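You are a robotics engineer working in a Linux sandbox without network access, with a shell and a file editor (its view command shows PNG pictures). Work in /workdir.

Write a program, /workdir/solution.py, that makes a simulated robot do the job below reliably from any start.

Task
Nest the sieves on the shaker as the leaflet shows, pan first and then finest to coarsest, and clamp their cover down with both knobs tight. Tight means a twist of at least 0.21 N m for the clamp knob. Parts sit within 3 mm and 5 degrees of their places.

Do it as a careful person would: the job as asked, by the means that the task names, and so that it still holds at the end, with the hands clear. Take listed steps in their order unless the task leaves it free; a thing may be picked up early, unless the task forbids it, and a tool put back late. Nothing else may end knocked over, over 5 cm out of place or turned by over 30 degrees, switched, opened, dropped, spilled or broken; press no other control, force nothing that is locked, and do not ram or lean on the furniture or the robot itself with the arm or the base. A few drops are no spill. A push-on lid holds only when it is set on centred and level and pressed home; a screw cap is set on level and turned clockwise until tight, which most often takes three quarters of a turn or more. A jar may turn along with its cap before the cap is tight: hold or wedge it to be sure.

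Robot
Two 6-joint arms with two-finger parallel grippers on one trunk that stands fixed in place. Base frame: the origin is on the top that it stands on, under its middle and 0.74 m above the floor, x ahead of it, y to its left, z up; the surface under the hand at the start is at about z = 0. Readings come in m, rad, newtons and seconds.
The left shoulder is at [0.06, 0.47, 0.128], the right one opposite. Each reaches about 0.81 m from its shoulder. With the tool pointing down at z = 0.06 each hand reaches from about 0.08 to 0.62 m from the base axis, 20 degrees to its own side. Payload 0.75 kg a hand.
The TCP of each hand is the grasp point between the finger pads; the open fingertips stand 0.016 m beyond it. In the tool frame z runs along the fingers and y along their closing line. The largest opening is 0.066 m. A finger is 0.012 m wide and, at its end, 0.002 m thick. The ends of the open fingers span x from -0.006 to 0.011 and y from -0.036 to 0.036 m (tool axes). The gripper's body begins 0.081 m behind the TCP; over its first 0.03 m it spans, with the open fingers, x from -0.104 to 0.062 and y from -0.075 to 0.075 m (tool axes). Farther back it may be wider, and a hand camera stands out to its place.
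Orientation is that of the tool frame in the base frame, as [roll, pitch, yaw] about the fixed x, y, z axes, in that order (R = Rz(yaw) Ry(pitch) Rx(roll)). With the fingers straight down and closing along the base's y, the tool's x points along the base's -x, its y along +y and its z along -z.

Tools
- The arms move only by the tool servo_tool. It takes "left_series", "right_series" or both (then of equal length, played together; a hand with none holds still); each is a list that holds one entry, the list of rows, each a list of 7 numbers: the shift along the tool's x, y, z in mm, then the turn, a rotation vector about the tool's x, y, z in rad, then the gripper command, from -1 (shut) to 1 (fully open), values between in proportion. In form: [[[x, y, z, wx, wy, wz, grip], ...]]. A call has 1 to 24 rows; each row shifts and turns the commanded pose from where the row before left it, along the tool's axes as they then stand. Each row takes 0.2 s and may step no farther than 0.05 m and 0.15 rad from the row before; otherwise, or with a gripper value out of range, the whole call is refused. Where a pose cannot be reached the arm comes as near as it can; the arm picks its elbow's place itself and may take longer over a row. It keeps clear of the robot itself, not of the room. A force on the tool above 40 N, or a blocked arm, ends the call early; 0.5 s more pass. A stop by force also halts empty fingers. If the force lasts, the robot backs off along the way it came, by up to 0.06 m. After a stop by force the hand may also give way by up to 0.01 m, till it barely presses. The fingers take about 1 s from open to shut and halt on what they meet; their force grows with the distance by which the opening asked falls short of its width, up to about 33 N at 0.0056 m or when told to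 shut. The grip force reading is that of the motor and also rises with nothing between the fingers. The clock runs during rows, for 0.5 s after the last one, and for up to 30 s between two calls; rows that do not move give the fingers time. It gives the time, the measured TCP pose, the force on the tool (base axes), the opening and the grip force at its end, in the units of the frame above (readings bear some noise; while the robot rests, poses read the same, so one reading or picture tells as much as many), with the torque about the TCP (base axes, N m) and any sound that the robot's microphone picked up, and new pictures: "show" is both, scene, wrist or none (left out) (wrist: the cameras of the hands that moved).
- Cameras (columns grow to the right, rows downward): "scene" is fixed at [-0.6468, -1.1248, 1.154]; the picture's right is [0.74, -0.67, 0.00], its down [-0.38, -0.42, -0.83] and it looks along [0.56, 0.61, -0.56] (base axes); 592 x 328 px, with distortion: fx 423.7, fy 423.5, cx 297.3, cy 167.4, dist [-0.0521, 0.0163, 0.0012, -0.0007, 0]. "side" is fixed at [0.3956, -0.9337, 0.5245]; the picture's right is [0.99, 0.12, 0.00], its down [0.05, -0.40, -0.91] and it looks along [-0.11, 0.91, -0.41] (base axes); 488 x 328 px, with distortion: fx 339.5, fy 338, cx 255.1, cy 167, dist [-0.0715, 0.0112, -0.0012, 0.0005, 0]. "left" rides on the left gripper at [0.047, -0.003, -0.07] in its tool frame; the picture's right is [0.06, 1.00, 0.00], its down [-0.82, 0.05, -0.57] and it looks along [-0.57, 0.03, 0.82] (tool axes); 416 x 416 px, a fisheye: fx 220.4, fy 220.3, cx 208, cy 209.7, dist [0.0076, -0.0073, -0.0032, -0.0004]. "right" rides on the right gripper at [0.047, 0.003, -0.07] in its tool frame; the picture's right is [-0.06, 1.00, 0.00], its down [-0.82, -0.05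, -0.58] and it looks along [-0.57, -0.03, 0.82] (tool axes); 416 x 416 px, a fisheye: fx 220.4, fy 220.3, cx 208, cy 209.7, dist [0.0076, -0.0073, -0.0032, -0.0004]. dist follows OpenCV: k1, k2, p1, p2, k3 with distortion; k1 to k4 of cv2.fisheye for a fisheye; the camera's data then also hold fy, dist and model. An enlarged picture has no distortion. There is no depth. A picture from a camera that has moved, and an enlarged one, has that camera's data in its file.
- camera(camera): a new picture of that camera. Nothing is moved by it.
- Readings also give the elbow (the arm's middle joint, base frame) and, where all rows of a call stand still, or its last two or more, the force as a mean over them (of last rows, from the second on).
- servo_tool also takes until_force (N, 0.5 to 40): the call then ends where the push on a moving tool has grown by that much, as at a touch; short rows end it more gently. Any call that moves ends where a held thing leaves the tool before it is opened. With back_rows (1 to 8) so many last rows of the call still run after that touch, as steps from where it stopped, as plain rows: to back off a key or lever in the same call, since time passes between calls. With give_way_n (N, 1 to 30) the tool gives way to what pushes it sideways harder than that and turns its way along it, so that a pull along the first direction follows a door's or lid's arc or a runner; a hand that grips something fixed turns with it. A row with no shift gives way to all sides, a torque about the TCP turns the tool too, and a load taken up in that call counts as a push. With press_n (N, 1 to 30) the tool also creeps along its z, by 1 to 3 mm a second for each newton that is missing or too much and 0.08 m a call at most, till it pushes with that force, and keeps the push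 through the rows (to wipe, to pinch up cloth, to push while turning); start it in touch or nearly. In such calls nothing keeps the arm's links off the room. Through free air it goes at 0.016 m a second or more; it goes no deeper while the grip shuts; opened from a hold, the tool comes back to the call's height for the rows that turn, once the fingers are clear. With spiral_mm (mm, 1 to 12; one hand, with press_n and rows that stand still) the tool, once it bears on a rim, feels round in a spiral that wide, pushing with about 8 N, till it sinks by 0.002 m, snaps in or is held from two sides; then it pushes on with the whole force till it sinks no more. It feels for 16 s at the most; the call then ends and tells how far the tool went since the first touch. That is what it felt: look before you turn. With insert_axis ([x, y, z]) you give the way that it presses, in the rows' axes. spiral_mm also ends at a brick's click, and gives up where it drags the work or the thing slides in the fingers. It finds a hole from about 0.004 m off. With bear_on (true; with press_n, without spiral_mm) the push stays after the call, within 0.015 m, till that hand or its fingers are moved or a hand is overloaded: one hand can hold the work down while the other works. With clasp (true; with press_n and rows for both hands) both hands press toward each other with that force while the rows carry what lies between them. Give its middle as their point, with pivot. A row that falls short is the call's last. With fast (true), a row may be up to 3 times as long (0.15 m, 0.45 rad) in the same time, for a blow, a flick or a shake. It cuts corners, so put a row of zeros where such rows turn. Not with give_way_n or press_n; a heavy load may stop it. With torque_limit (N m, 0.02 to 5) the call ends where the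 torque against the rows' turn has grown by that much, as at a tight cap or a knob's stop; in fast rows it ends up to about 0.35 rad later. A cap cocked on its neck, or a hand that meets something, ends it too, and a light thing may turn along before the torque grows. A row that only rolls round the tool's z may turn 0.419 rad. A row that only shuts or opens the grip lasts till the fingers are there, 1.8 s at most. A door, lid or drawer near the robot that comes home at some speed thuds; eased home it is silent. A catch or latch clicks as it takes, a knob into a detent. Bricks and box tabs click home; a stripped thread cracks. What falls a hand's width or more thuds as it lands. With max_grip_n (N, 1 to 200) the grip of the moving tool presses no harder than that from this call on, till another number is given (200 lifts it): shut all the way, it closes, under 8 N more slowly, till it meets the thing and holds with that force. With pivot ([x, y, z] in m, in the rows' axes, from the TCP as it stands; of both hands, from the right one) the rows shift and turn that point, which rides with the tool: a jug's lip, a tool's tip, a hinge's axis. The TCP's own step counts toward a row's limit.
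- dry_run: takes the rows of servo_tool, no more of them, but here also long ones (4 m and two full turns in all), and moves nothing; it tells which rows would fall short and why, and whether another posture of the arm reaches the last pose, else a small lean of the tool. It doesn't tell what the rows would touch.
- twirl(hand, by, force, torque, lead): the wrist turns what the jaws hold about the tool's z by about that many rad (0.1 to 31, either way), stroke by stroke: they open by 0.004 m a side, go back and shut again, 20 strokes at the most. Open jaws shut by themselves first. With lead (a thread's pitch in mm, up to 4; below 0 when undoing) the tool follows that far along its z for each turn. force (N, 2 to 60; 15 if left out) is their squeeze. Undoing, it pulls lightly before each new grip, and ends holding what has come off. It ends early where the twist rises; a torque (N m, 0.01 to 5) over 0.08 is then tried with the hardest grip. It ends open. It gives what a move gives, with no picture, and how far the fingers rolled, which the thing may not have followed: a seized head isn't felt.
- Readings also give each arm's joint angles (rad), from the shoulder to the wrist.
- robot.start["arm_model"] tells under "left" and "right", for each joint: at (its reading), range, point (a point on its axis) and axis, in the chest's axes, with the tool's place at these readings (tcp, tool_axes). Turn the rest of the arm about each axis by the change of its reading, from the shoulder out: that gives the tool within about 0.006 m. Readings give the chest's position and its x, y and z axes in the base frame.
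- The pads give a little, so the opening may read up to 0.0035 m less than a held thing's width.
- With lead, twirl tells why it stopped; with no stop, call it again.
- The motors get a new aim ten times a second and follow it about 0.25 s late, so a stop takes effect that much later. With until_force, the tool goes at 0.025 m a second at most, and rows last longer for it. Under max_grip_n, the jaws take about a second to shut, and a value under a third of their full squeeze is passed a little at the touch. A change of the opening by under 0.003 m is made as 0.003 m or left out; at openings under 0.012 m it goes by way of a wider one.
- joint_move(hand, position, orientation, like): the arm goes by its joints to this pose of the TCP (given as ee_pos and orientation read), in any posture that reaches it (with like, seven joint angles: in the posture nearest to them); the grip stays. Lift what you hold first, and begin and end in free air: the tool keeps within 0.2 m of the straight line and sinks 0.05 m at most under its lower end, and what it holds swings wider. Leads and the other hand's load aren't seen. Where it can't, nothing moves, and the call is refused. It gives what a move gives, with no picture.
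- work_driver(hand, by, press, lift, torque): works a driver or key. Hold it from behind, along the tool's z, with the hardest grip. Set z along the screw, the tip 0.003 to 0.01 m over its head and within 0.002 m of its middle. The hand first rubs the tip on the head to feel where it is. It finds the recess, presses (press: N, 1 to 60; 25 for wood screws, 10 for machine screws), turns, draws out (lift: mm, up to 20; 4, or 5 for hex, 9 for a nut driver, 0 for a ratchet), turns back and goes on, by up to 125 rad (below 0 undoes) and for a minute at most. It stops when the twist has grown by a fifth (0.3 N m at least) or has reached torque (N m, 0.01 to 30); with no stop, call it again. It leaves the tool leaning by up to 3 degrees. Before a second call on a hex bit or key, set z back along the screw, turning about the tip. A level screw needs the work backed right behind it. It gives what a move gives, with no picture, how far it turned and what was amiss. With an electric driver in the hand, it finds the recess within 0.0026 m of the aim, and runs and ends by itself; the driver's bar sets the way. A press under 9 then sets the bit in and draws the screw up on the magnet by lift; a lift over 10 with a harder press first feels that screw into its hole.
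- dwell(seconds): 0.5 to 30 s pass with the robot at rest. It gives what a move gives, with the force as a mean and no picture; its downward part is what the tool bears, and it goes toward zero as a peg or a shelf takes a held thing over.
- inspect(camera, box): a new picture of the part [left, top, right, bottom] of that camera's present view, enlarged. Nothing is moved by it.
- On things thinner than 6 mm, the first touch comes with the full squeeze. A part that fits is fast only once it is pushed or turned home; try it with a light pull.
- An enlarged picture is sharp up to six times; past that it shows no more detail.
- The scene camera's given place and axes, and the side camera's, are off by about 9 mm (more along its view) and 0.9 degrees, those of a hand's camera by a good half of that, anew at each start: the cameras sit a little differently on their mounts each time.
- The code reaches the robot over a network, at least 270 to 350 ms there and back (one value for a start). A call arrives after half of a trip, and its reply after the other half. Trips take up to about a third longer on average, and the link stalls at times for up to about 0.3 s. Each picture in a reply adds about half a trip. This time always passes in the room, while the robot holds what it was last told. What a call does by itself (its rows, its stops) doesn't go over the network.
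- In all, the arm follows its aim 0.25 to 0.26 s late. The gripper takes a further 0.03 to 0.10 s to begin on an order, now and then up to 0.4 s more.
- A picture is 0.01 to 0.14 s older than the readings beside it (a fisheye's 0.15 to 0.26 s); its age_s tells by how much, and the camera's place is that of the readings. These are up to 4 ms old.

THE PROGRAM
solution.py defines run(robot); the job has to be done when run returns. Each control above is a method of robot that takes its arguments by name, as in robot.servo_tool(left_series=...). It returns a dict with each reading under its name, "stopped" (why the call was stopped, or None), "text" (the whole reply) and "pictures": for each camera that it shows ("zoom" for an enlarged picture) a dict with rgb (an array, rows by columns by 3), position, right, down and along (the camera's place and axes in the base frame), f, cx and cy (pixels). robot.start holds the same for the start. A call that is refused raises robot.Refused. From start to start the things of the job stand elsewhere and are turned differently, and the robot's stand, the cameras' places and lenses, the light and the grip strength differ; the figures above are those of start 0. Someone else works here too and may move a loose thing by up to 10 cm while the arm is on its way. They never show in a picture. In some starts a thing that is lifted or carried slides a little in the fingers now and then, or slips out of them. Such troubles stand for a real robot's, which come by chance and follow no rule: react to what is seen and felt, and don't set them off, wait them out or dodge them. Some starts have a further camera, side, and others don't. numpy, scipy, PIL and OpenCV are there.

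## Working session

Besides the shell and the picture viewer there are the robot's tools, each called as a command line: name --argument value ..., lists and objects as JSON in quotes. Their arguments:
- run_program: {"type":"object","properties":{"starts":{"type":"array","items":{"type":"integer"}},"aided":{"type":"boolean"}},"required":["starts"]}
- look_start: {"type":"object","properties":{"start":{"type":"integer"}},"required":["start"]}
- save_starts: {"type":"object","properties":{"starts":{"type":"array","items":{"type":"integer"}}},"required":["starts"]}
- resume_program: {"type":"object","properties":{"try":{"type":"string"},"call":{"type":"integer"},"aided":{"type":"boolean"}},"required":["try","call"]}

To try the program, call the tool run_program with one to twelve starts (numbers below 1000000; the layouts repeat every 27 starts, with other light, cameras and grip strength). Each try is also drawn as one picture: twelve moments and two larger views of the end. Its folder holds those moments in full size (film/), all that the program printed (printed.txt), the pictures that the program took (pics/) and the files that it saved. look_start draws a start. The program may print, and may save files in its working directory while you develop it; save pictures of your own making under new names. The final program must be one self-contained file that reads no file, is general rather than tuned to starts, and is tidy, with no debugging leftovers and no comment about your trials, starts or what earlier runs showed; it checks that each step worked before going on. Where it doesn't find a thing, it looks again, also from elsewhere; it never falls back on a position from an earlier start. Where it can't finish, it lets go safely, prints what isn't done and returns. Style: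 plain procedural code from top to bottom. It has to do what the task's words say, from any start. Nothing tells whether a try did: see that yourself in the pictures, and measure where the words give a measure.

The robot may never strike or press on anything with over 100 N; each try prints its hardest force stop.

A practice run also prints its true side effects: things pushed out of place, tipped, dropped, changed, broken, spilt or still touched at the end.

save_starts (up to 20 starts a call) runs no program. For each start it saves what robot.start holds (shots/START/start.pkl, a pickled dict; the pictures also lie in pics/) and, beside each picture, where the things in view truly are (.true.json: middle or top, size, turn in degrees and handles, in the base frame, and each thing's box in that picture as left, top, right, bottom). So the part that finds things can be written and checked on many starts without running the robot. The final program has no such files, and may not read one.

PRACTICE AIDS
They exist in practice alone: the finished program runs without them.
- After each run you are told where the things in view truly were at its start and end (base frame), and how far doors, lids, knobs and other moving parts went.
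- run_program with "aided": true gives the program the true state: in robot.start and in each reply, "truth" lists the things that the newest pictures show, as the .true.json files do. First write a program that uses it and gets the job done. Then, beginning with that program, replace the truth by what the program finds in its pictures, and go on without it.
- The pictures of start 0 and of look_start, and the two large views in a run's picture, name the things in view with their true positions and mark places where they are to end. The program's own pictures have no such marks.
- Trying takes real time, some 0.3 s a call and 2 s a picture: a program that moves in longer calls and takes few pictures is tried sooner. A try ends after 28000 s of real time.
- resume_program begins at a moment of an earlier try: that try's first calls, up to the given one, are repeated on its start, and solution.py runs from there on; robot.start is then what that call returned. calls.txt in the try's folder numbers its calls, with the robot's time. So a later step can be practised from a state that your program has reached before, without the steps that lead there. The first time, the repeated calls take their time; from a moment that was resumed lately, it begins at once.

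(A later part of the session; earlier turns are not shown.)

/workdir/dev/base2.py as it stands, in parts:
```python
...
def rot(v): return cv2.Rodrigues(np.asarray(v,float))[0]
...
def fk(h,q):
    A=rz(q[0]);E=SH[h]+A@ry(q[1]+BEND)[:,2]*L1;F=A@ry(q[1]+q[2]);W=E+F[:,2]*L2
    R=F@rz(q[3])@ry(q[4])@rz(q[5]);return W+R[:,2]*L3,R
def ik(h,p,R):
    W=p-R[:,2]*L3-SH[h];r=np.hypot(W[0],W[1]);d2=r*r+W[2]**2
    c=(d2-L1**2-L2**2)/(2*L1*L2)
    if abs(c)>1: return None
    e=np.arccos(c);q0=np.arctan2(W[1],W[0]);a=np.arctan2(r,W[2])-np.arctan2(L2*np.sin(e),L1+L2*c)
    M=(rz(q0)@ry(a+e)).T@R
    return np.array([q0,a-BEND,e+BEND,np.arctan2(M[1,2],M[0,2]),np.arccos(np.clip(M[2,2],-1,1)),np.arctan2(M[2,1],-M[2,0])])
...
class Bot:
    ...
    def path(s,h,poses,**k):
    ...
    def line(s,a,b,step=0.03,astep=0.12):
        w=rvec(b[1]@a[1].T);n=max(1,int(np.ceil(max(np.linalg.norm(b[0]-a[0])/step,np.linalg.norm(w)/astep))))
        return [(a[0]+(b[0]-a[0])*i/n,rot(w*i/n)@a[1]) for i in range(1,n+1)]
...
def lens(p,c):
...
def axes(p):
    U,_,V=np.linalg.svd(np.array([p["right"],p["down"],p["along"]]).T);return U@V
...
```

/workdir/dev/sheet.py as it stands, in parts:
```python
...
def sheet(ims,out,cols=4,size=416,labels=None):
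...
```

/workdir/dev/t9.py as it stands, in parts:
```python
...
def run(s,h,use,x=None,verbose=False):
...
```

```bash
cd /workdir; ls; ls dev runs; cat dev/base2.py
```

```text
dev
pics
runs
shots
solution.py
start0
v
dev:
base0.py
base1.py
base2.py
sheet.py
t1.py
t2.py
t3.py
t4.py
t5.py
t6.py
t7.py
t8.py
t9.py
vis1.py

runs:
003_start1
004_start0
005_start0
006_start0
007_start0
007_start1
007_start2
008_start0
import numpy as np, pickle, os, sys, time, cv2
from scipy.spatial.transform import Rotation as Rot
np.set_printoptions(precision=4, suppress=True, linewidth=200)
LOG=open("log.txt","a") if os.path.exists(".link") else sys.stdout
def log(*a):
    print(*a,file=LOG,flush=True)
def rot(v): return cv2.Rodrigues(np.asarray(v,float))[0]
def rvec(R): return Rot.from_matrix(R).as_rotvec()
def rz(a): c,s=np.cos(a),np.sin(a);return np.array([[c,-s,0],[s,c,0],[0,0,1.]])
def ry(a): c,s=np.cos(a),np.sin(a);return np.array([[c,0,s],[0,1.,0],[-s,0,c]])
def wrap(a): return (a+np.pi)%(2*np.pi)-np.pi
def pose(r,h):
    return np.array(r[h+"_ee_pos"]), Rot.from_euler("xyz", r[h+"_orientation"]).as_matrix()
def down(yaw=0.0,tilt=0.0): return rz(yaw)@ry(np.pi-tilt)
SH={"left":np.array([0.06,0.47,0.128]),"right":np.array([0.06,-0.47,0.128])}
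SG={"left":np.array([-1,1,1,-1,1,-1.]),"right":np.ones(6)}
L1,L2,L3,BEND=0.30585,0.3,0.1997,0.19596
LO=np.array([-3.05,-1.815,0.3,-3.05,0.25,-3.05]);HI=np.array([3.05,1.22,3.1,3.05,2.199,3.05])
def fk(h,q):
    A=rz(q[0]);E=SH[h]+A@ry(q[1]+BEND)[:,2]*L1;F=A@ry(q[1]+q[2]);W=E+F[:,2]*L2
    R=F@rz(q[3])@ry(q[4])@rz(q[5]);return W+R[:,2]*L3,R
def ik(h,p,R):
    W=p-R[:,2]*L3-SH[h];r=np.hypot(W[0],W[1]);d2=r*r+W[2]**2
    c=(d2-L1**2-L2**2)/(2*L1*L2)
    if abs(c)>1: return None
    e=np.arccos(c);q0=np.arctan2(W[1],W[0]);a=np.arctan2(r,W[2])-np.arctan2(L2*np.sin(e),L1+L2*c)
    M=(rz(q0)@ry(a+e)).T@R
    return np.array([q0,a-BEND,e+BEND,np.arctan2(M[1,2],M[0,2]),np.arccos(np.clip(M[2,2],-1,1)),np.arctan2(M[2,1],-M[2,0])])
def okq(q,m=0.05): return q is not None and (q>LO+m).all() and (q<HI-m).all()
def joints(r,h): return np.array(r[h+"_joint angles"])[[0,1,3,4,5,6]]*SG[h]
class Bot:
    def __init__(s,robot):
        s.robot=robot;s.r=robot.start;s.cmd={h:pose(s.r,h) for h in SH};s.grip={"left":1,"right":1};s.rec=[]
    def path(s,h,poses,**k):
        p0,R0=s.cmd[h];rows=[]
        for p1,R1 in poses:
            rows.append([*(R0.T@(p1-p0)*1000).tolist(),*rvec(R0.T@R1).tolist(),s.grip[h]]);p0,R0=p1,R1
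        for i in range(0,len(rows),24):
            s.r=s.robot.servo_tool(**{h+"_series":[rows[i:i+24]]},**k)
            bad=[v for a,v in s.r.items() if "out of reach" in a]
            if s.r["stopped"] or bad: log("STOP",s.r["stopped"],bad); s.cmd[h]=pose(s.r,h); return False
        s.cmd[h]=(p0,R0);return True
    def line(s,a,b,step=0.03,astep=0.12):
        w=rvec(b[1]@a[1].T);n=max(1,int(np.ceil(max(np.linalg.norm(b[0]-a[0])/step,np.linalg.norm(w)/astep))))
        return [(a[0]+(b[0]-a[0])*i/n,rot(w*i/n)@a[1]) for i in range(1,n+1)]
    def go(s,h,p,R,step=0.03,**k):
        return s.path(h,s.line(s.cmd[h],(np.array(p,float),R),step),**k)
    def jline(s,h,q0,q1):
        n=1
        while True:
            P=[fk(h,q0+(q1-q0)*i/n) for i in range(n+1)]
            if all(np.linalg.norm(a[0]-b[0])<0.045 and np.linalg.norm(rvec(a[1].T@b[1]))<0.14 for a,b in zip(P,P[1:])): return P[1:]
            n+=1
    def jgo(s,h,p,R,**k):
        q1=ik(h,np.array(p,float),R)
        if not okq(q1): log("unreachable",h,p,q1);return False
        return s.path(h,s.jline(h,ik(h,*s.cmd[h]),q1),**k)
    def setgrip(s,h,g,**k):
        s.grip[h]=g;return s.path(h,[s.cmd[h]],**k)
    def keep(s,tag,r,cam,h):
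        p=dict(r["pictures"][cam]);p["tag"]=tag;p["read"]={k:v for k,v in s.r.items() if k not in("pictures","text")};p["truth"]=r.get("truth");p["hand"]=h;p["cmd"]=s.cmd.get(h);s.rec.append(p)
        pickle.dump(s.rec,open("rec.pkl","wb"));return p
    def pic(s,cam,tag=""):
        return s.keep(tag,s.robot.camera(camera=cam),cam,cam)
    def zoom(s,cam,box,tag=""):
        return s.keep(tag,s.robot.inspect(camera=cam,box=[int(b) for b in box]),"zoom",cam)
def lens(p,c):
    if p.get("model")=="fisheye":
        r=np.hypot(c[...,0],c[...,1]);th=np.arctan2(r,c[...,2]);k=p["dist"];t2=th*th
        xy=c[...,:2]*(th*(1+t2*(k[0]+t2*(k[1]+t2*(k[2]+t2*k[3]))))/np.maximum(r,1e-12))[...,None]
    else:
        xy=c[...,:2]/c[...,2:]
        if p.get("model")=="radial":
            k=p["dist"];r2=(xy**2).sum(-1);x,y=xy[...,0],xy[...,1];g=1+k[0]*r2+k[1]*r2**2+k[4]*r2**3
            xy=np.stack([x*g+2*k[2]*x*y+k[3]*(r2+2*x*x),y*g+k[2]*(r2+2*y*y)+2*k[3]*x*y],-1)
    return xy*[p["f"],p.get("fy",p["f"])]+[p["cx"],p["cy"]]
def axes(p):
    U,_,V=np.linalg.svd(np.array([p["right"],p["down"],p["along"]]).T);return U@V
def project(p,X): return lens(p,(np.atleast_2d(X)-p["position"])@axes(p))
```

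```bash
cd /workdir; cat dev/vis1.py; cat dev/t7.py; cat dev/t9.py; cat dev/sheet.py
```

```text
HUES={"blue":(-0.6,0.8),"green":(-0.97,-0.25),"yellow":(0.15,-0.99),"orange":(0.65,-0.76),"red":(1.0,0.0),"bar":(-0.65,0.76)}
def feats(rgb,blur=0.6):
    f=cv2.GaussianBlur(rgb.astype(np.float32),(0,0),blur)/np.array([1.12,1,0.72],np.float32)
    F=np.dstack([f.mean(2),f[...,0]-f[...,1],f[...,2]-f[...,1]])
    return F/(cv2.GaussianBlur(F[...,0],(0,0),25)+20)[...,None]
def sample(img,u):
    sh=u.shape[:-1];u=u.reshape(-1,2).astype(np.float32);n=len(u);m=-n%1000
    u=np.vstack([u,np.zeros((m,2),np.float32)]).reshape(-1,1000,2)
    v=cv2.remap(img,u,None,cv2.INTER_LINEAR,borderMode=cv2.BORDER_REPLICATE)
    return v.reshape(n+m,-1)[:n].reshape(sh+img.shape[2:])
def raster(outline):
    g=np.zeros((160,240),np.uint8);cv2.fillPoly(g,[np.int32(np.round(np.array(outline)*4*16))],1,shift=4)
    return cv2.erode(g,np.ones((3,3),np.uint8),borderType=cv2.BORDER_REPLICATE)>0
def hidden(solid,P,eye):
    d=eye-P;d/=np.linalg.norm(d,axis=1)[:,None]
    Q=(P[:,None]+d[:,None]*np.r_[np.arange(0.6,8,0.4),np.arange(8,110,1.2)][:,None]*1e-3)*4000
    r=np.hypot(Q[...,0],Q[...,1]).round().astype(int);z=Q[...,2].round().astype(int)
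    ok=(r<240)&(z>=0)&(z<160)
    return (solid[np.clip(z,0,159),np.minimum(r,239)]&ok).any(1)
RI=47.6
CUP=raster([(0,0),(45.3,0),(46.5,2),(46.5,8),(51,8),(51,10),(50,11),(50,27),(51,28),(51,30),(RI,30),(RI,9),(0,9)])
LID=raster([(0,0),(45.3,0),(46.5,2),(46.5,5),(51,5),(51,9),(8,9),(8,27),(6,29),(0,29)])
KNOB=raster([(0,0),(8,0),(8,9),(14.5,9),(14.5,20),(13.5,21),(0,21)])
# r, z, kind(0 any, 1 colour, 2 dark), toward(dr,dz), rule
def ring(r,z,n):
    a=(np.arange(n)+0.5)*2*np.pi/n;e=np.c_[np.cos(a),np.sin(a),a*0]
    return e*r*1e-3+[0,0,z*1e-3],e,np.c_[-e[:,1],e[:,0],a*0]
def edges(name,eye,n=60):
    """points, tangents, vectors toward the marked side, kinds"""
    out=[]
    def add(solid,r,z,kind,tw,rule=None,m=n):
        P,e,T=ring(r,z,m);v=eye-P;v/=np.linalg.norm(v,axis=1)[:,None];fac=(v*e).sum(1)
        keep=~hidden(solid,P,eye)
        if rule: keep&=rule(fac,v[:,2])
        S=e*tw[0]+[0,0,tw[1]]
        out.append((P[keep],T[keep],S[keep],np.full(keep.sum(),kind),np.tile([r,z],(keep.sum(),1))))
    if name in HUES and name!="bar":
        add(CUP,51,30,0,(1,0),lambda f,u:f<0.03)
        add(CUP,RI,29.6,1,(0,-1),lambda f,u:f<-0.1)
        add(CUP,RI,30,0,(1,0),lambda f,u:f>0.03)
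        add(CUP,51,28,1,(0,-1),lambda f,u:(f>0.2)&(u>f))
        add(CUP,50,27,1,(0,-1),lambda f,u:(f>0.2)&(u<=f))
        add(CUP,50,11,1,(0,1),lambda f,u:f>0.2)
    elif name=="pan":
        add(CUP,51,30,0,(1,0),lambda f,u:f<0.03)
        add(CUP,RI,30,0,(1,0))
        add(CUP,51,8,0,(1,0),lambda f,u:f>0.1)
    elif name=="cover":
        add(LID,51,9,0,(1,0),lambda f,u:f<0.03)
        add(LID,51,5,0,(1,0),lambda f,u:f>0.03)
        add(LID,8,9,2,(-1,0),lambda f,u:f>0.1,n//4)
        add(LID,8,27,2,(-1,0),lambda f,u:f<-0.05,n//4)
    elif name=="knob":
        add(KNOB,14.5,9,2,(-1,0),lambda f,u:f>0.05,n//2)
        add(KNOB,14.5,20,2,(-1,0),lambda f,u:f<-0.05,n//2)
    elif name=="bar":
        for z in (0,0.012):
            for nx,ny,L,W in ((1,0,0.018,0.096),(-1,0,0.018,0.096),(0,1,0.096,0.018),(0,-1,0.096,0.018)):
                N=np.array([nx,ny,0.]);T=np.array([-ny,nx,0.]);m=n//3 if L>0.05 else n//8
                P=N*W+np.outer((np.arange(m)+0.5)/m*2-1,T)*L*0.95+[0,0,z]
                if ((eye-P[0])@N>0)==(z==0): out.append((P,np.tile(T,(m,1)),np.tile(-N,(m,1)),np.full(m,1),np.tile([0,z],(m,1))))
    return [np.concatenate(a) for a in zip(*out)]
def prep(p):
    if "F" in p: return p
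    p["F"]=feats(p["rgb"]);rgb=p["rgb"];H,W=rgb.shape[:2]
    bad=np.zeros((H,W),np.uint8)
    if p.get("model")=="fisheye":
        F=cv2.GaussianBlur(rgb,(0,0),1).astype(float);tab=np.median(F[30:150,90:330].max(2))
        dark=cv2.morphologyEx(((F.max(2)<tab*0.5)&(F.max(2)-F.min(2)<8+0.25*F.max(2))).astype(np.uint8),cv2.MORPH_OPEN,np.ones((5,5),np.uint8))
        dark[:140,60:356]=0
        n,lab=cv2.connectedComponents(dark)
        bad=np.isin(lab,[l for l in np.unique(np.r_[lab[-1],lab[0,:5],lab[0,-5:]]) if l]).astype(np.uint8)
        bad=cv2.dilate(bad,np.ones((9,9),np.uint8))
    bad[:3]=bad[-3:]=1;bad[:,:3]=bad[:,-3:]=1
    p["bad"]=bad.astype(np.float32);return p
def chan(name,kind):
    C=np.zeros((len(kind),3));C[kind==2,0]=-1
    if name in HUES: C[kind==1,1:]=np.array(HUES[name])*1.5
    return C
def respond(G,C):
    """G[...,3] gradient along the normal"""
    un=np.sqrt((G*G).sum(-1));sg=np.maximum((G*C).sum(-1),0)
    return np.where(np.abs(C).sum(-1)>0,sg,un)
def image_edges(p,P,T,S):
    u=lens(p,P);t=lens(p,P+T*1e-4)-u;t/=np.linalg.norm(t,axis=1)[:,None]+1e-12
    n=np.c_[-t[:,1],t[:,0]];n*=np.where(((lens(p,P+S*1e-4)-u)*n).sum(1)<0,-1,1)[:,None]
    return u,n
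def snap(p,u,n,C,w):
    s=np.arange(-np.ceil(2*w)-1,np.ceil(2*w)+1.1,0.5);t=np.c_[-n[:,1],n[:,0]]
    U=u[:,None]+n[:,None]*s[:,None];F=sum(sample(p["F"],U+t[:,None]*k) for k in(-1.2,0,1.2))/3
    R=respond(F[:,2:]-F[:,:-2],C[:,None]);s=s[1:-1]
    pk=(R[:,1:-1]>=R[:,:-2])&(R[:,1:-1]>R[:,2:])
    sc=pk*np.sqrt(R[:,1:-1])*np.exp(-0.5*(s[1:-1]/w)**2);j=sc.argmax(1)+1;i=np.arange(len(u))
    a,b,c=R[i,j-1],R[i,j],R[i,j+1];d=s[j]+0.5*np.clip(0.5*(a-c)/np.minimum(a-2*b+c,-1e-9),-0.5,0.5)
    wt=b**2/(b**2+0.03**2)*(sc.max(1)>0)*(sample(p["bad"],u)<0.01)
    return d,wt
def gradmaps(p,sig):
    k=("G",sig)
    if k not in p:
        F=cv2.GaussianBlur(p["F"],(0,0),sig)*(1+sig)
        p[k]=np.dstack([cv2.Sobel(F,-1,1,0)/8,cv2.Sobel(F,-1,0,1)/8])*(1-p["bad"])[...,None]
    return p[k]
def score(p,U,n,C,sig):
    G=gradmaps(p,sig);H,W=G.shape[:2]
    g=G[np.clip(U[...,1]+0.5,0,H-1).astype(int),np.clip(U[...,0]+0.5,0,W-1).astype(int)]
    gn=g[...,:3]*n[...,:1]+g[...,3:]*n[...,1:];gt=g[...,3:]*n[...,:1]-g[...,:3]*n[...,1:]
    r=np.maximum(respond(gn,C)-np.sqrt((gt*gt).sum(-1)),0)
    return (r/(r+0.06)*np.where(np.abs(C).sum(-1)>0,1.5,0.7)).mean(-1)
exec(open('dev/base2.py').read());exec(open('dev/vis1.py').read())
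sys.path.insert(0,'dev');from sheet import sheet
names=['pan','blue','green','yellow','orange','red','cover','bar','knob','knob']
rng=np.random.default_rng(0)
def gather(p,R,t,objs,n):
    o=[]
    for k,(nm,c,yaw) in enumerate(objs):
        Q=rz(yaw);cc=R.T@(c-t);u=lens(p,cc)
        if np.linalg.norm(cc)>0.62 or (u<-30).any() or (u>446).any(): continue
        P,T,S,kind,rz_=edges(nm,Q.T@(t-c),n)
        o.append((P@Q.T+c,T@Q.T,S@Q.T,chan(nm,kind),np.full(len(P),k),rz_))
    return [np.concatenate(a) for a in zip(*o)]
def apply(R,t,x,piv): Q=rot(x[3:]);return Q@R,piv+Q@(t-piv)+x[:3]
def jac(p,R,t,P,piv):
    u=lens(p,(P-t)@R);J=[]
    for k in range(6):
        R1,t1=apply(R,t,np.eye(6)[k]*1e-5,piv);J.append((lens(p,(P-t1)@R1)-u)/1e-5)
    return np.stack(J,-1)
def fitcam(p,objs,R=None,t=None):
    piv=np.array(p['read'][p['hand']+'_ee_pos']);sig0=np.array([.008]*3+[.055]*3)
    if R is None:
        R,t=axes(p),p['position'].copy()
        P,T,S,C,K,_=gather(p,R,t,objs,28);u,n=image_edges(p,(P-t)@R,T@R,S@R);J=jac(p,R,t,P,piv)
        X=rng.normal(size=(6000,6))*sig0
        for sg,sp in((5,0.25),(4,0.15),(3,0.1),(2,0.06),(1.2,0.04),(1,0.02),(1,0.01)):
            sc=score(p,u+np.einsum('nij,mj->mni',J,X),n,C,sg);top=X[np.argsort(-sc)[:60]]
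            X=np.vstack([top,top[rng.integers(0,60,1500)]+rng.normal(size=(1500,6))*sig0*sp*[2,2,2,1,1,1]])
        R,t=apply(R,t,top[0],piv)
    for w in(4,3,2,1.5,1,1,1):
        P,T,S,C,K,rr=gather(p,R,t,objs,72);u,n=image_edges(p,(P-t)@R,T@R,S@R);J=np.einsum('ni,nij->nj',n,jac(p,R,t,P,piv))
        d,wt=snap(p,u,n,C,w);x=np.zeros(6)
        for it in range(4):
            W=wt/(1+((d-J@x)/(0.5*w))**2)**2;H=J.T@(J*W[:,None]);x=np.linalg.solve(H+np.diag(1/sig0**2),J.T@(W*d))
        R,t=apply(R,t,x,piv)
    return dict(R=R,t=t,H=H,u=u,d=d-J@x,wt=wt,W=W,K=K,n=n,P=P,rr=rr,piv=piv)
if __name__=="__main__":
  for s in (0,1,2):
    rec=pickle.load(open(f'runs/007_start{s}/rec.pkl','rb'))[:46];ims=[];out=[]
    objs=[(n,np.array([*t['centre'][:2],0.]),np.radians(t['yaw'])) for n,t in zip(names,rec[0]['truth'])]
    for i,p in enumerate(rec):
        prep(p);f=fitcam(p,objs);im=p['rgb'].copy();out.append(f)
        for u,w in zip(f['u'],f['W']): cv2.circle(im,tuple(np.int32(u*16)),10,(0,255,255) if w>0.3 else (255,0,255),-1,cv2.LINE_AA,4)
        ims.append(im)
        f['q']=f['W'].sum()/max(1,(f['wt']>0).sum())
        for k in [k for k in p if k[0]=='G']: del p[k]
    pickle.dump(out,open(f'v/cam{s}.pkl','wb'))
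    print(np.round([f['q'] for f in out],2))
    if s==1: sheet(ims[2:46:4],'v/a.png',4)
__name__='x';exec(open('dev/t7.py').read())
def grav(q):
    a=q[1]+BEND;b=q[1]+q[2];F=ry(b);R=F@rz(q[3])@ry(q[4]);z=R[:,2];t=np.cross(z,[0,0,-1.])
    return np.array([0,np.sin(a),np.sin(b),t@F[:,2],t@(F@rz(q[3]))[:,1],0]),t[1]
def model(v,x,use):
    q=v['q'];g,t1=grav(q)
    dq=x[:6]+x[12:18]*g*use[0]+x[18:24]*v['dir']*use[1]
    dq[1]+=x[12]*g[2]*use[0];dq[2]+=x[17]*t1*use[0]
    dq+=np.array([x[24]*(q[0]-v['q0'][0]),x[25]*(q[1]-v['q0'][1]),x[26]*(q[2]-v['q0'][2]),x[27]*q[3],x[28]*(q[4]-1.4),x[29]*q[5]])*use[2]
    p,R=fk(v['h'],q+dq)
    return R@rot(x[9:12])@v['MR'],p+R@(v['Mt']+x[6:9])
SIG=np.r_[[.05]*6,[.004]*3,[.008]*3,[.02]*6,[.01]*6,[.03]*6]
def run(s,h,use,x=None,verbose=False):
    I=range(0,23) if h=='right' else range(23,46)
    rec=REC;F=pickle.load(open(f'v/cam{s}.pkl','rb'))
    objs=[(n,np.array([*t['centre'][:2],0.]),np.radians(t['yaw'])) for n,t in zip(names,rec[0]['truth'])]
    Ms=[];
    for i in I:
        p=rec[i];pt,Rt=pose(p['read'],h);Ms.append((Rt.T@(p['position']-pt),Rt.T@axes(p)))
    Mt=np.mean([m[0] for m in Ms],0);MR=Rot.from_matrix([m[1] for m in Ms]).mean().as_matrix()
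    V=[];prev=None
    for i in I:
        p=prep(rec[i]);Rt=axes(p)@MR.T;q=ik(h,p['position']-Rt@Mt,Rt)
        d=np.sign(q-prev) if prev is not None else q*0;prev=q
        V.append(dict(p=p,q=q,h=h,Mt=Mt,MR=MR,dir=d,f=F[i],q0=np.array([0.6*(1 if h=='right' else -1),-0.3,2.0])))
    if x is None:
        from scipy.optimize import least_squares
        def res(x):
            o=[]
            for v in V:
                R,t=model(v,x,use);o+=[*rvec(R@v['f']['R'].T)/0.02,*(t-v['f']['t'])/0.006]
            return np.r_[o,x/SIG]
        x=least_squares(res,np.zeros(30),loss='soft_l1',x_scale=SIG).x;ws=(4,3,2,1.5,1,1)
    else: ws=(1.5,1,1)
    for w in ws:
        Hs=np.diag(1/SIG**2);b=-x/SIG**2;L=[]
        for v in V:
            p=v['p'];R,t=model(v,x,use);P,T,S,C,K,rr=gather(p,R,t,objs,48);u,n=image_edges(p,(P-t)@R,T@R,S@R)
            d,wt=snap(p,u,n,C,w);W=wt/(1+(d/w)**2)**2;J6=np.einsum('ni,nij->nj',n,jac(p,R,t,P,t));A=[]
            for k in range(30):
                R1,t1=model(v,x+np.eye(30)[k]*1e-6,use);A.append(np.r_[t1-t,rvec(R1@R.T)]/1e-6)
            J=J6@np.array(A).T;Hs+=J.T@(J*W[:,None]);b+=J.T@(W*d);L.append((d,W,wt,J6,K,rr,u))
        x=x+np.linalg.solve(Hs,b)
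    e=[]
    for d,W,wt,J6,K,rr,u in L:
        dx=np.linalg.solve(J6.T@(J6*W[:,None])+np.eye(6)*1e3,J6.T@(W*d));e.append(np.sqrt((W*(J6@dx)**2).sum()/W.sum()))
    D=np.concatenate([l[0] for l in L]);WT=np.concatenate([l[2] for l in L]);RR=np.vstack([l[5] for l in L]);K=np.concatenate([l[4] for l in L])
    print(s,h,use,'mad',np.median(np.abs(D[WT>0.5])).round(3),'pose px',np.mean(e).round(3),np.max(e).round(2))
    print('   off',np.degrees(x[:6]).round(2),'mount',(x[6:9]*1000).round(1),np.degrees(x[9:12]).round(2),'grav',np.degrees(x[12:18]).round(2),'back',np.degrees(x[18:24]).round(2),'gain',x[24:].round(3))
    if verbose:
        for r in np.unique(RR,axis=0):
            for nm,ks in (('pan',[0]),('sv',[1,2,3,4,5]),('o',[6,7,8,9])):
                m=(RR==r).all(1)&(WT>0.5)&np.isin(K,ks)
                if m.sum()>10: print(nm,r,m.sum(),np.median(D[m]).round(2),np.median(np.abs(D[m]-np.median(D[m]))).round(2))
    return x
s=int(sys.argv[1]);REC=pickle.load(open(f'runs/007_start{s}/rec.pkl','rb'))
for h in('right','left'):
    x=run(s,h,(0,0,0));x=run(s,h,(1,0,0),x);x=run(s,h,(1,1,0),x);x=run(s,h,(1,1,1),x,verbose=h=='left' and s==0)
import sys,pickle,cv2,numpy as np
def sheet(ims,out,cols=4,size=416,labels=None):
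    t=[]
    for k,i in enumerate(ims):
        s=size/max(i.shape[:2]);i=cv2.resize(i,None,fx=s,fy=s,interpolation=cv2.INTER_CUBIC if s>1 else cv2.INTER_AREA)
        c=np.zeros((size,size,3),np.uint8);c[:i.shape[0],:i.shape[1]]=i[:size,:size]
        if labels: cv2.putText(c,str(labels[k]),(3,14),0,0.5,(255,255,0),1)
        t.append(c)
    while len(t)%cols: t.append(np.zeros_like(t[0]))
    cv2.imwrite(out,np.vstack([np.hstack(t[i:i+cols]) for i in range(0,len(t),cols)])[...,::-1])
if __name__=="__main__":
    rec=pickle.load(open(sys.argv[1]+"/rec.pkl","rb"))
    idx=eval(sys.argv[2]) if len(sys.argv)>2 else range(len(rec))
    sheet([rec[i]["rgb"] for i in idx],"v/a.png",int(sys.argv[3]) if len(sys.argv)>3 else 4,int(sys.argv[4]) if len(sys.argv)>4 else 416,[f"{i} {rec[i]['tag']}" for i in idx])
```

View /workdir/start0/pics/000_scene.png

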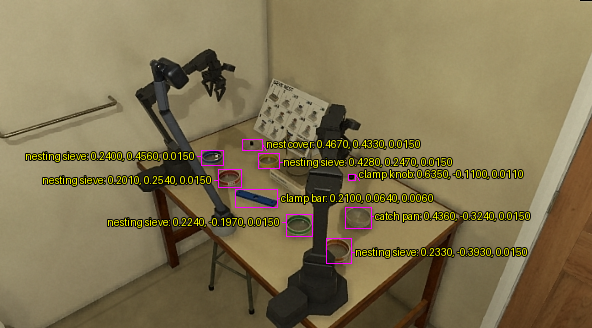

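View /workdir/start0/pics/000_side.png

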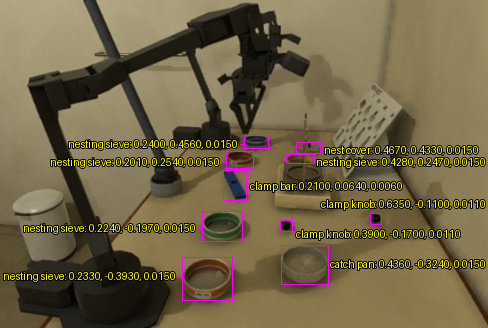

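```bash
cd /workdir; python3 - <<'E'
import pickle,sys
sys.path.insert(0,'dev');from sheet import sheet
a=pickle.load(open('runs/006_start0/rec.pkl','rb'));b=pickle.load(open('runs/008_start0/rec.pkl','rb'))
print(len(a),len(b))
ims=[a[i]['rgb'] for i in (1,3,5)]+[b[i]['rgb'] for i in (2,5,6,7,8,9,10,12,13)]
sheet(ims,'v/a.png',4,416,[1,3,5,2,5,6,7,8,9,10,12,13])
E
```

```text
18 17
```

View /workdir/v/a.png

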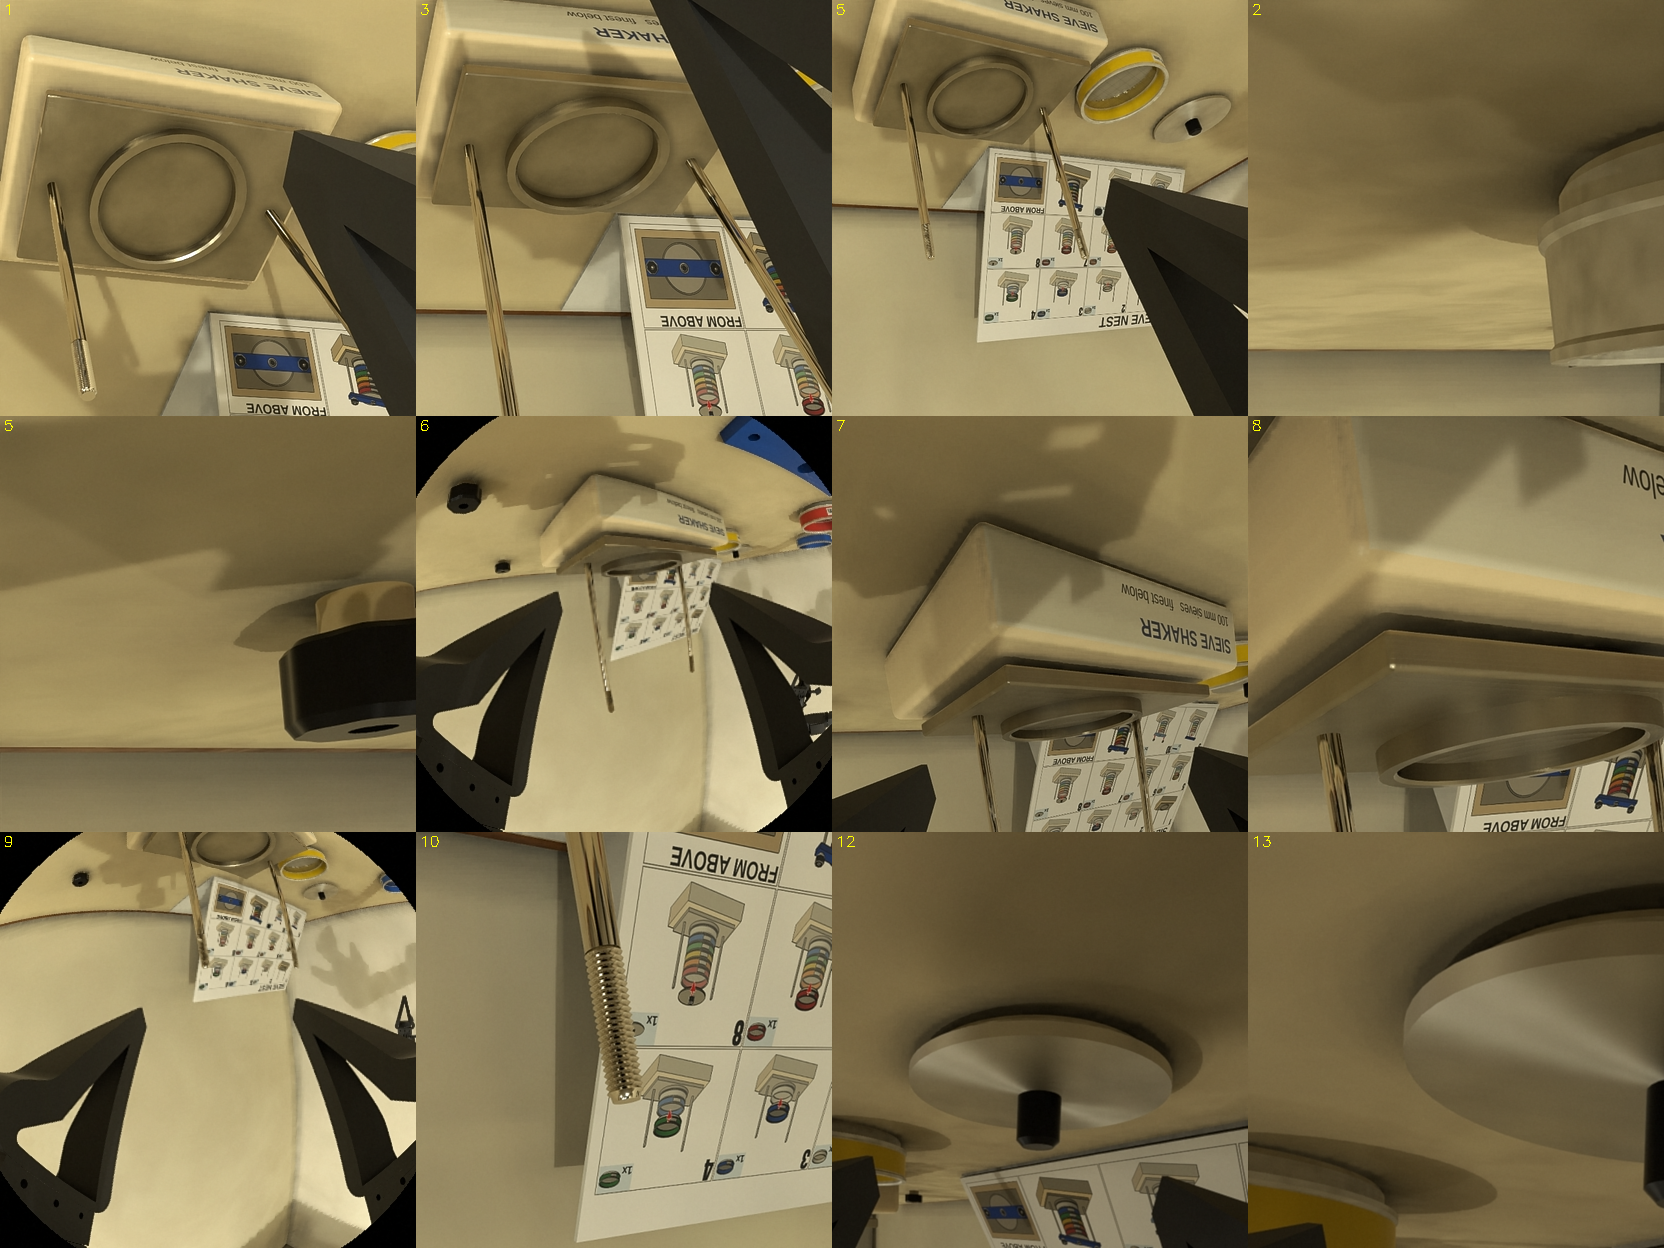

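```bash
cd /workdir; cat > dev/t10.py <<'E'
src=open('dev/t9.py').read().split("s=int(sys.argv[1])")[0].replace("    return x\n","    return x,Mt,MR\n")
exec(src)
out={}
for s in (0,1,2):
    REC=pickle.load(open(f'runs/007_start{s}/rec.pkl','rb'))
    for h in('right','left'):
        x,Mt,MR=run(s,h,(0,0,0));out[s,h]=(x[:12],Mt,MR);print(Mt,MR.T)
pickle.dump(out,open('v/cal.pkl','wb'))
E
time python3 dev/t10.py
```

```text
0 right (0, 0, 0) mad 0.775 pose px 0.232 0.36
   off [-0.64 -1.59  1.03  3.83 -3.37  2.27] mount [ 2.9 -0.4  1. ] [ 0.32 -0.37  0.06] grav [0. 0. 0. 0. 0. 0.] back [0. 0. 0. 0. 0. 0.] gain [0. 0. 0. 0. 0. 0.]
[ 0.0474  0.0022 -0.0704] [[-0.0596  0.9982 -0.0008]
 [-0.817  -0.0492 -0.5745]
 [-0.5735 -0.0336  0.8185]]
0 left (0, 0, 0) mad 0.728 pose px 0.232 0.39
   off [-0.75 -1.    0.89  0.98 -1.87  0.04] mount [-2.7  4.   1.6] [ 0.27 -0.06 -0.04] grav [0. 0. 0. 0. 0. 0.] back [0. 0. 0. 0. 0. 0.] gain [0. 0. 0. 0. 0. 0.]
[ 0.0464 -0.0036 -0.0707] [[ 0.0607  0.9982  0.0011]
 [-0.8163  0.0503 -0.5754]
 [-0.5744  0.034   0.8179]]
1 right (0, 0, 0) mad 0.553 pose px 0.194 0.43
   off [ 0.67  0.17 -0.12 -2.63  0.59 -1.85] mount [-5.7 -1.8 -2.5] [ 0.43  0.2  -0.03] grav [0. 0. 0. 0. 0. 0.] back [0. 0. 0. 0. 0. 0.] gain [0. 0. 0. 0. 0. 0.]
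[ 0.0465  0.0033 -0.0702] [[-0.0589  0.9983 -0.0009]
 [-0.817  -0.0487 -0.5746]
 [-0.5736 -0.0331  0.8185]]
1 left (0, 0, 0) mad 0.711 pose px 0.218 0.32
   off [ 0.33 -1.12  0.71 -2.09 -1.5  -0.16] mount [-1.9  0.5 -4.2] [-0.07  0.06 -0.01] grav [0. 0. 0. 0. 0. 0.] back [0. 0. 0. 0. 0. 0.] gain [0. 0. 0. 0. 0. 0.]
[ 0.047  -0.0021 -0.0705] [[ 0.0606  0.9982  0.0006]
 [-0.8164  0.0499 -0.5754]
 [-0.5744  0.0344  0.8179]]
2 right (0, 0, 0) mad 0.637 pose px 0.22 0.35
   off [ 0.36  1.18 -0.63 -2.71  1.06  0.71] mount [-6.2  0.3 -9.8] [-0.71 -0.01  0.01] grav [0. 0. 0. 0. 0. 0.] back [0. 0. 0. 0. 0. 0.] gain [0. 0. 0. 0. 0. 0.]
[ 0.048   0.0034 -0.0701] [[-0.0583  0.9983 -0.0005]
 [-0.8175 -0.0481 -0.5739]
 [-0.5729 -0.033   0.8189]]
2 left (0, 0, 0) mad 0.717 pose px 0.229 0.47
   off [ 0.83  0.25  0.14 -0.95  0.6  -0.05] mount [-0.1  3.5 -3.6] [ 0.21  0.15 -0.04] grav [0. 0. 0. 0. 0. 0.] back [0. 0. 0. 0. 0. 0.] gain [0. 0. 0. 0. 0. 0.]
[ 0.0476 -0.0031 -0.0706] [[ 0.0614  0.9981  0.0013]
 [-0.8162  0.051  -0.5755]
 [-0.5744  0.0343  0.8178]]
real	0m28.974s
user	0m26.966s
sys	0m0.547s
```

```bash
cd /workdir; cat > dev/cal.py <<'E'
exec(open('dev/base2.py').read());exec(open('dev/vis1.py').read())
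sys.path.insert(0,'dev');from sheet import sheet
CAL=pickle.load(open('v/cal.pkl','rb'))
def campose(p,s):
    h=p['hand'];x,Mt,MR=CAL[s,h];Rt=axes(p)@MR.T;q=ik(h,p['position']-Rt@Mt,Rt)
    pp,R=fk(h,q+x[:6]);return R@rot(x[9:12])@MR,pp+R@(Mt+x[6:9])
def proj(p,s,X):
    R,t=campose(p,s);return lens(p,(np.atleast_2d(X)-t)@R)
def grid(im,k=2,step=20):
    im=cv2.resize(im,None,fx=k,fy=k,interpolation=cv2.INTER_CUBIC).copy()
    for a in range(0,416,step):
        c=int((a+0.5)*k-0.5)
        cv2.line(im,(c,0),(c,6),(0,255,255),1);cv2.line(im,(0,c),(6,c),(0,255,255),1)
        if a%40==0: cv2.putText(im,str(a),(c+2,16),0,0.4,(0,255,255));cv2.putText(im,str(a),(8,c+4),0,0.4,(0,255,255))
    return im
def tri(obs,s,x0=(0.42,0,0.1)):
    from scipy.optimize import least_squares
    r=least_squares(lambda X:np.concatenate([proj(p,s,X)[0]-u for p,u in obs]),x0);return r.x,r.fun
E
python3 - <<'E'
exec(open('dev/cal.py').read())
a=pickle.load(open('runs/006_start0/rec.pkl','rb'));b=pickle.load(open('runs/008_start0/rec.pkl','rb'))
sheet([grid(p['rgb']) for p in (a[1],a[5],b[7],b[10])],'v/a.png',2,832)
for p in (a[1],a[3],a[5],b[7],b[8],b[10]): print(p['hand'],campose(p,0)[1],p['f'])
E
```

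```text
Traceback (most recent call last):
  File "<stdin>", line 4, in <module>
KeyError: 'hand'
```

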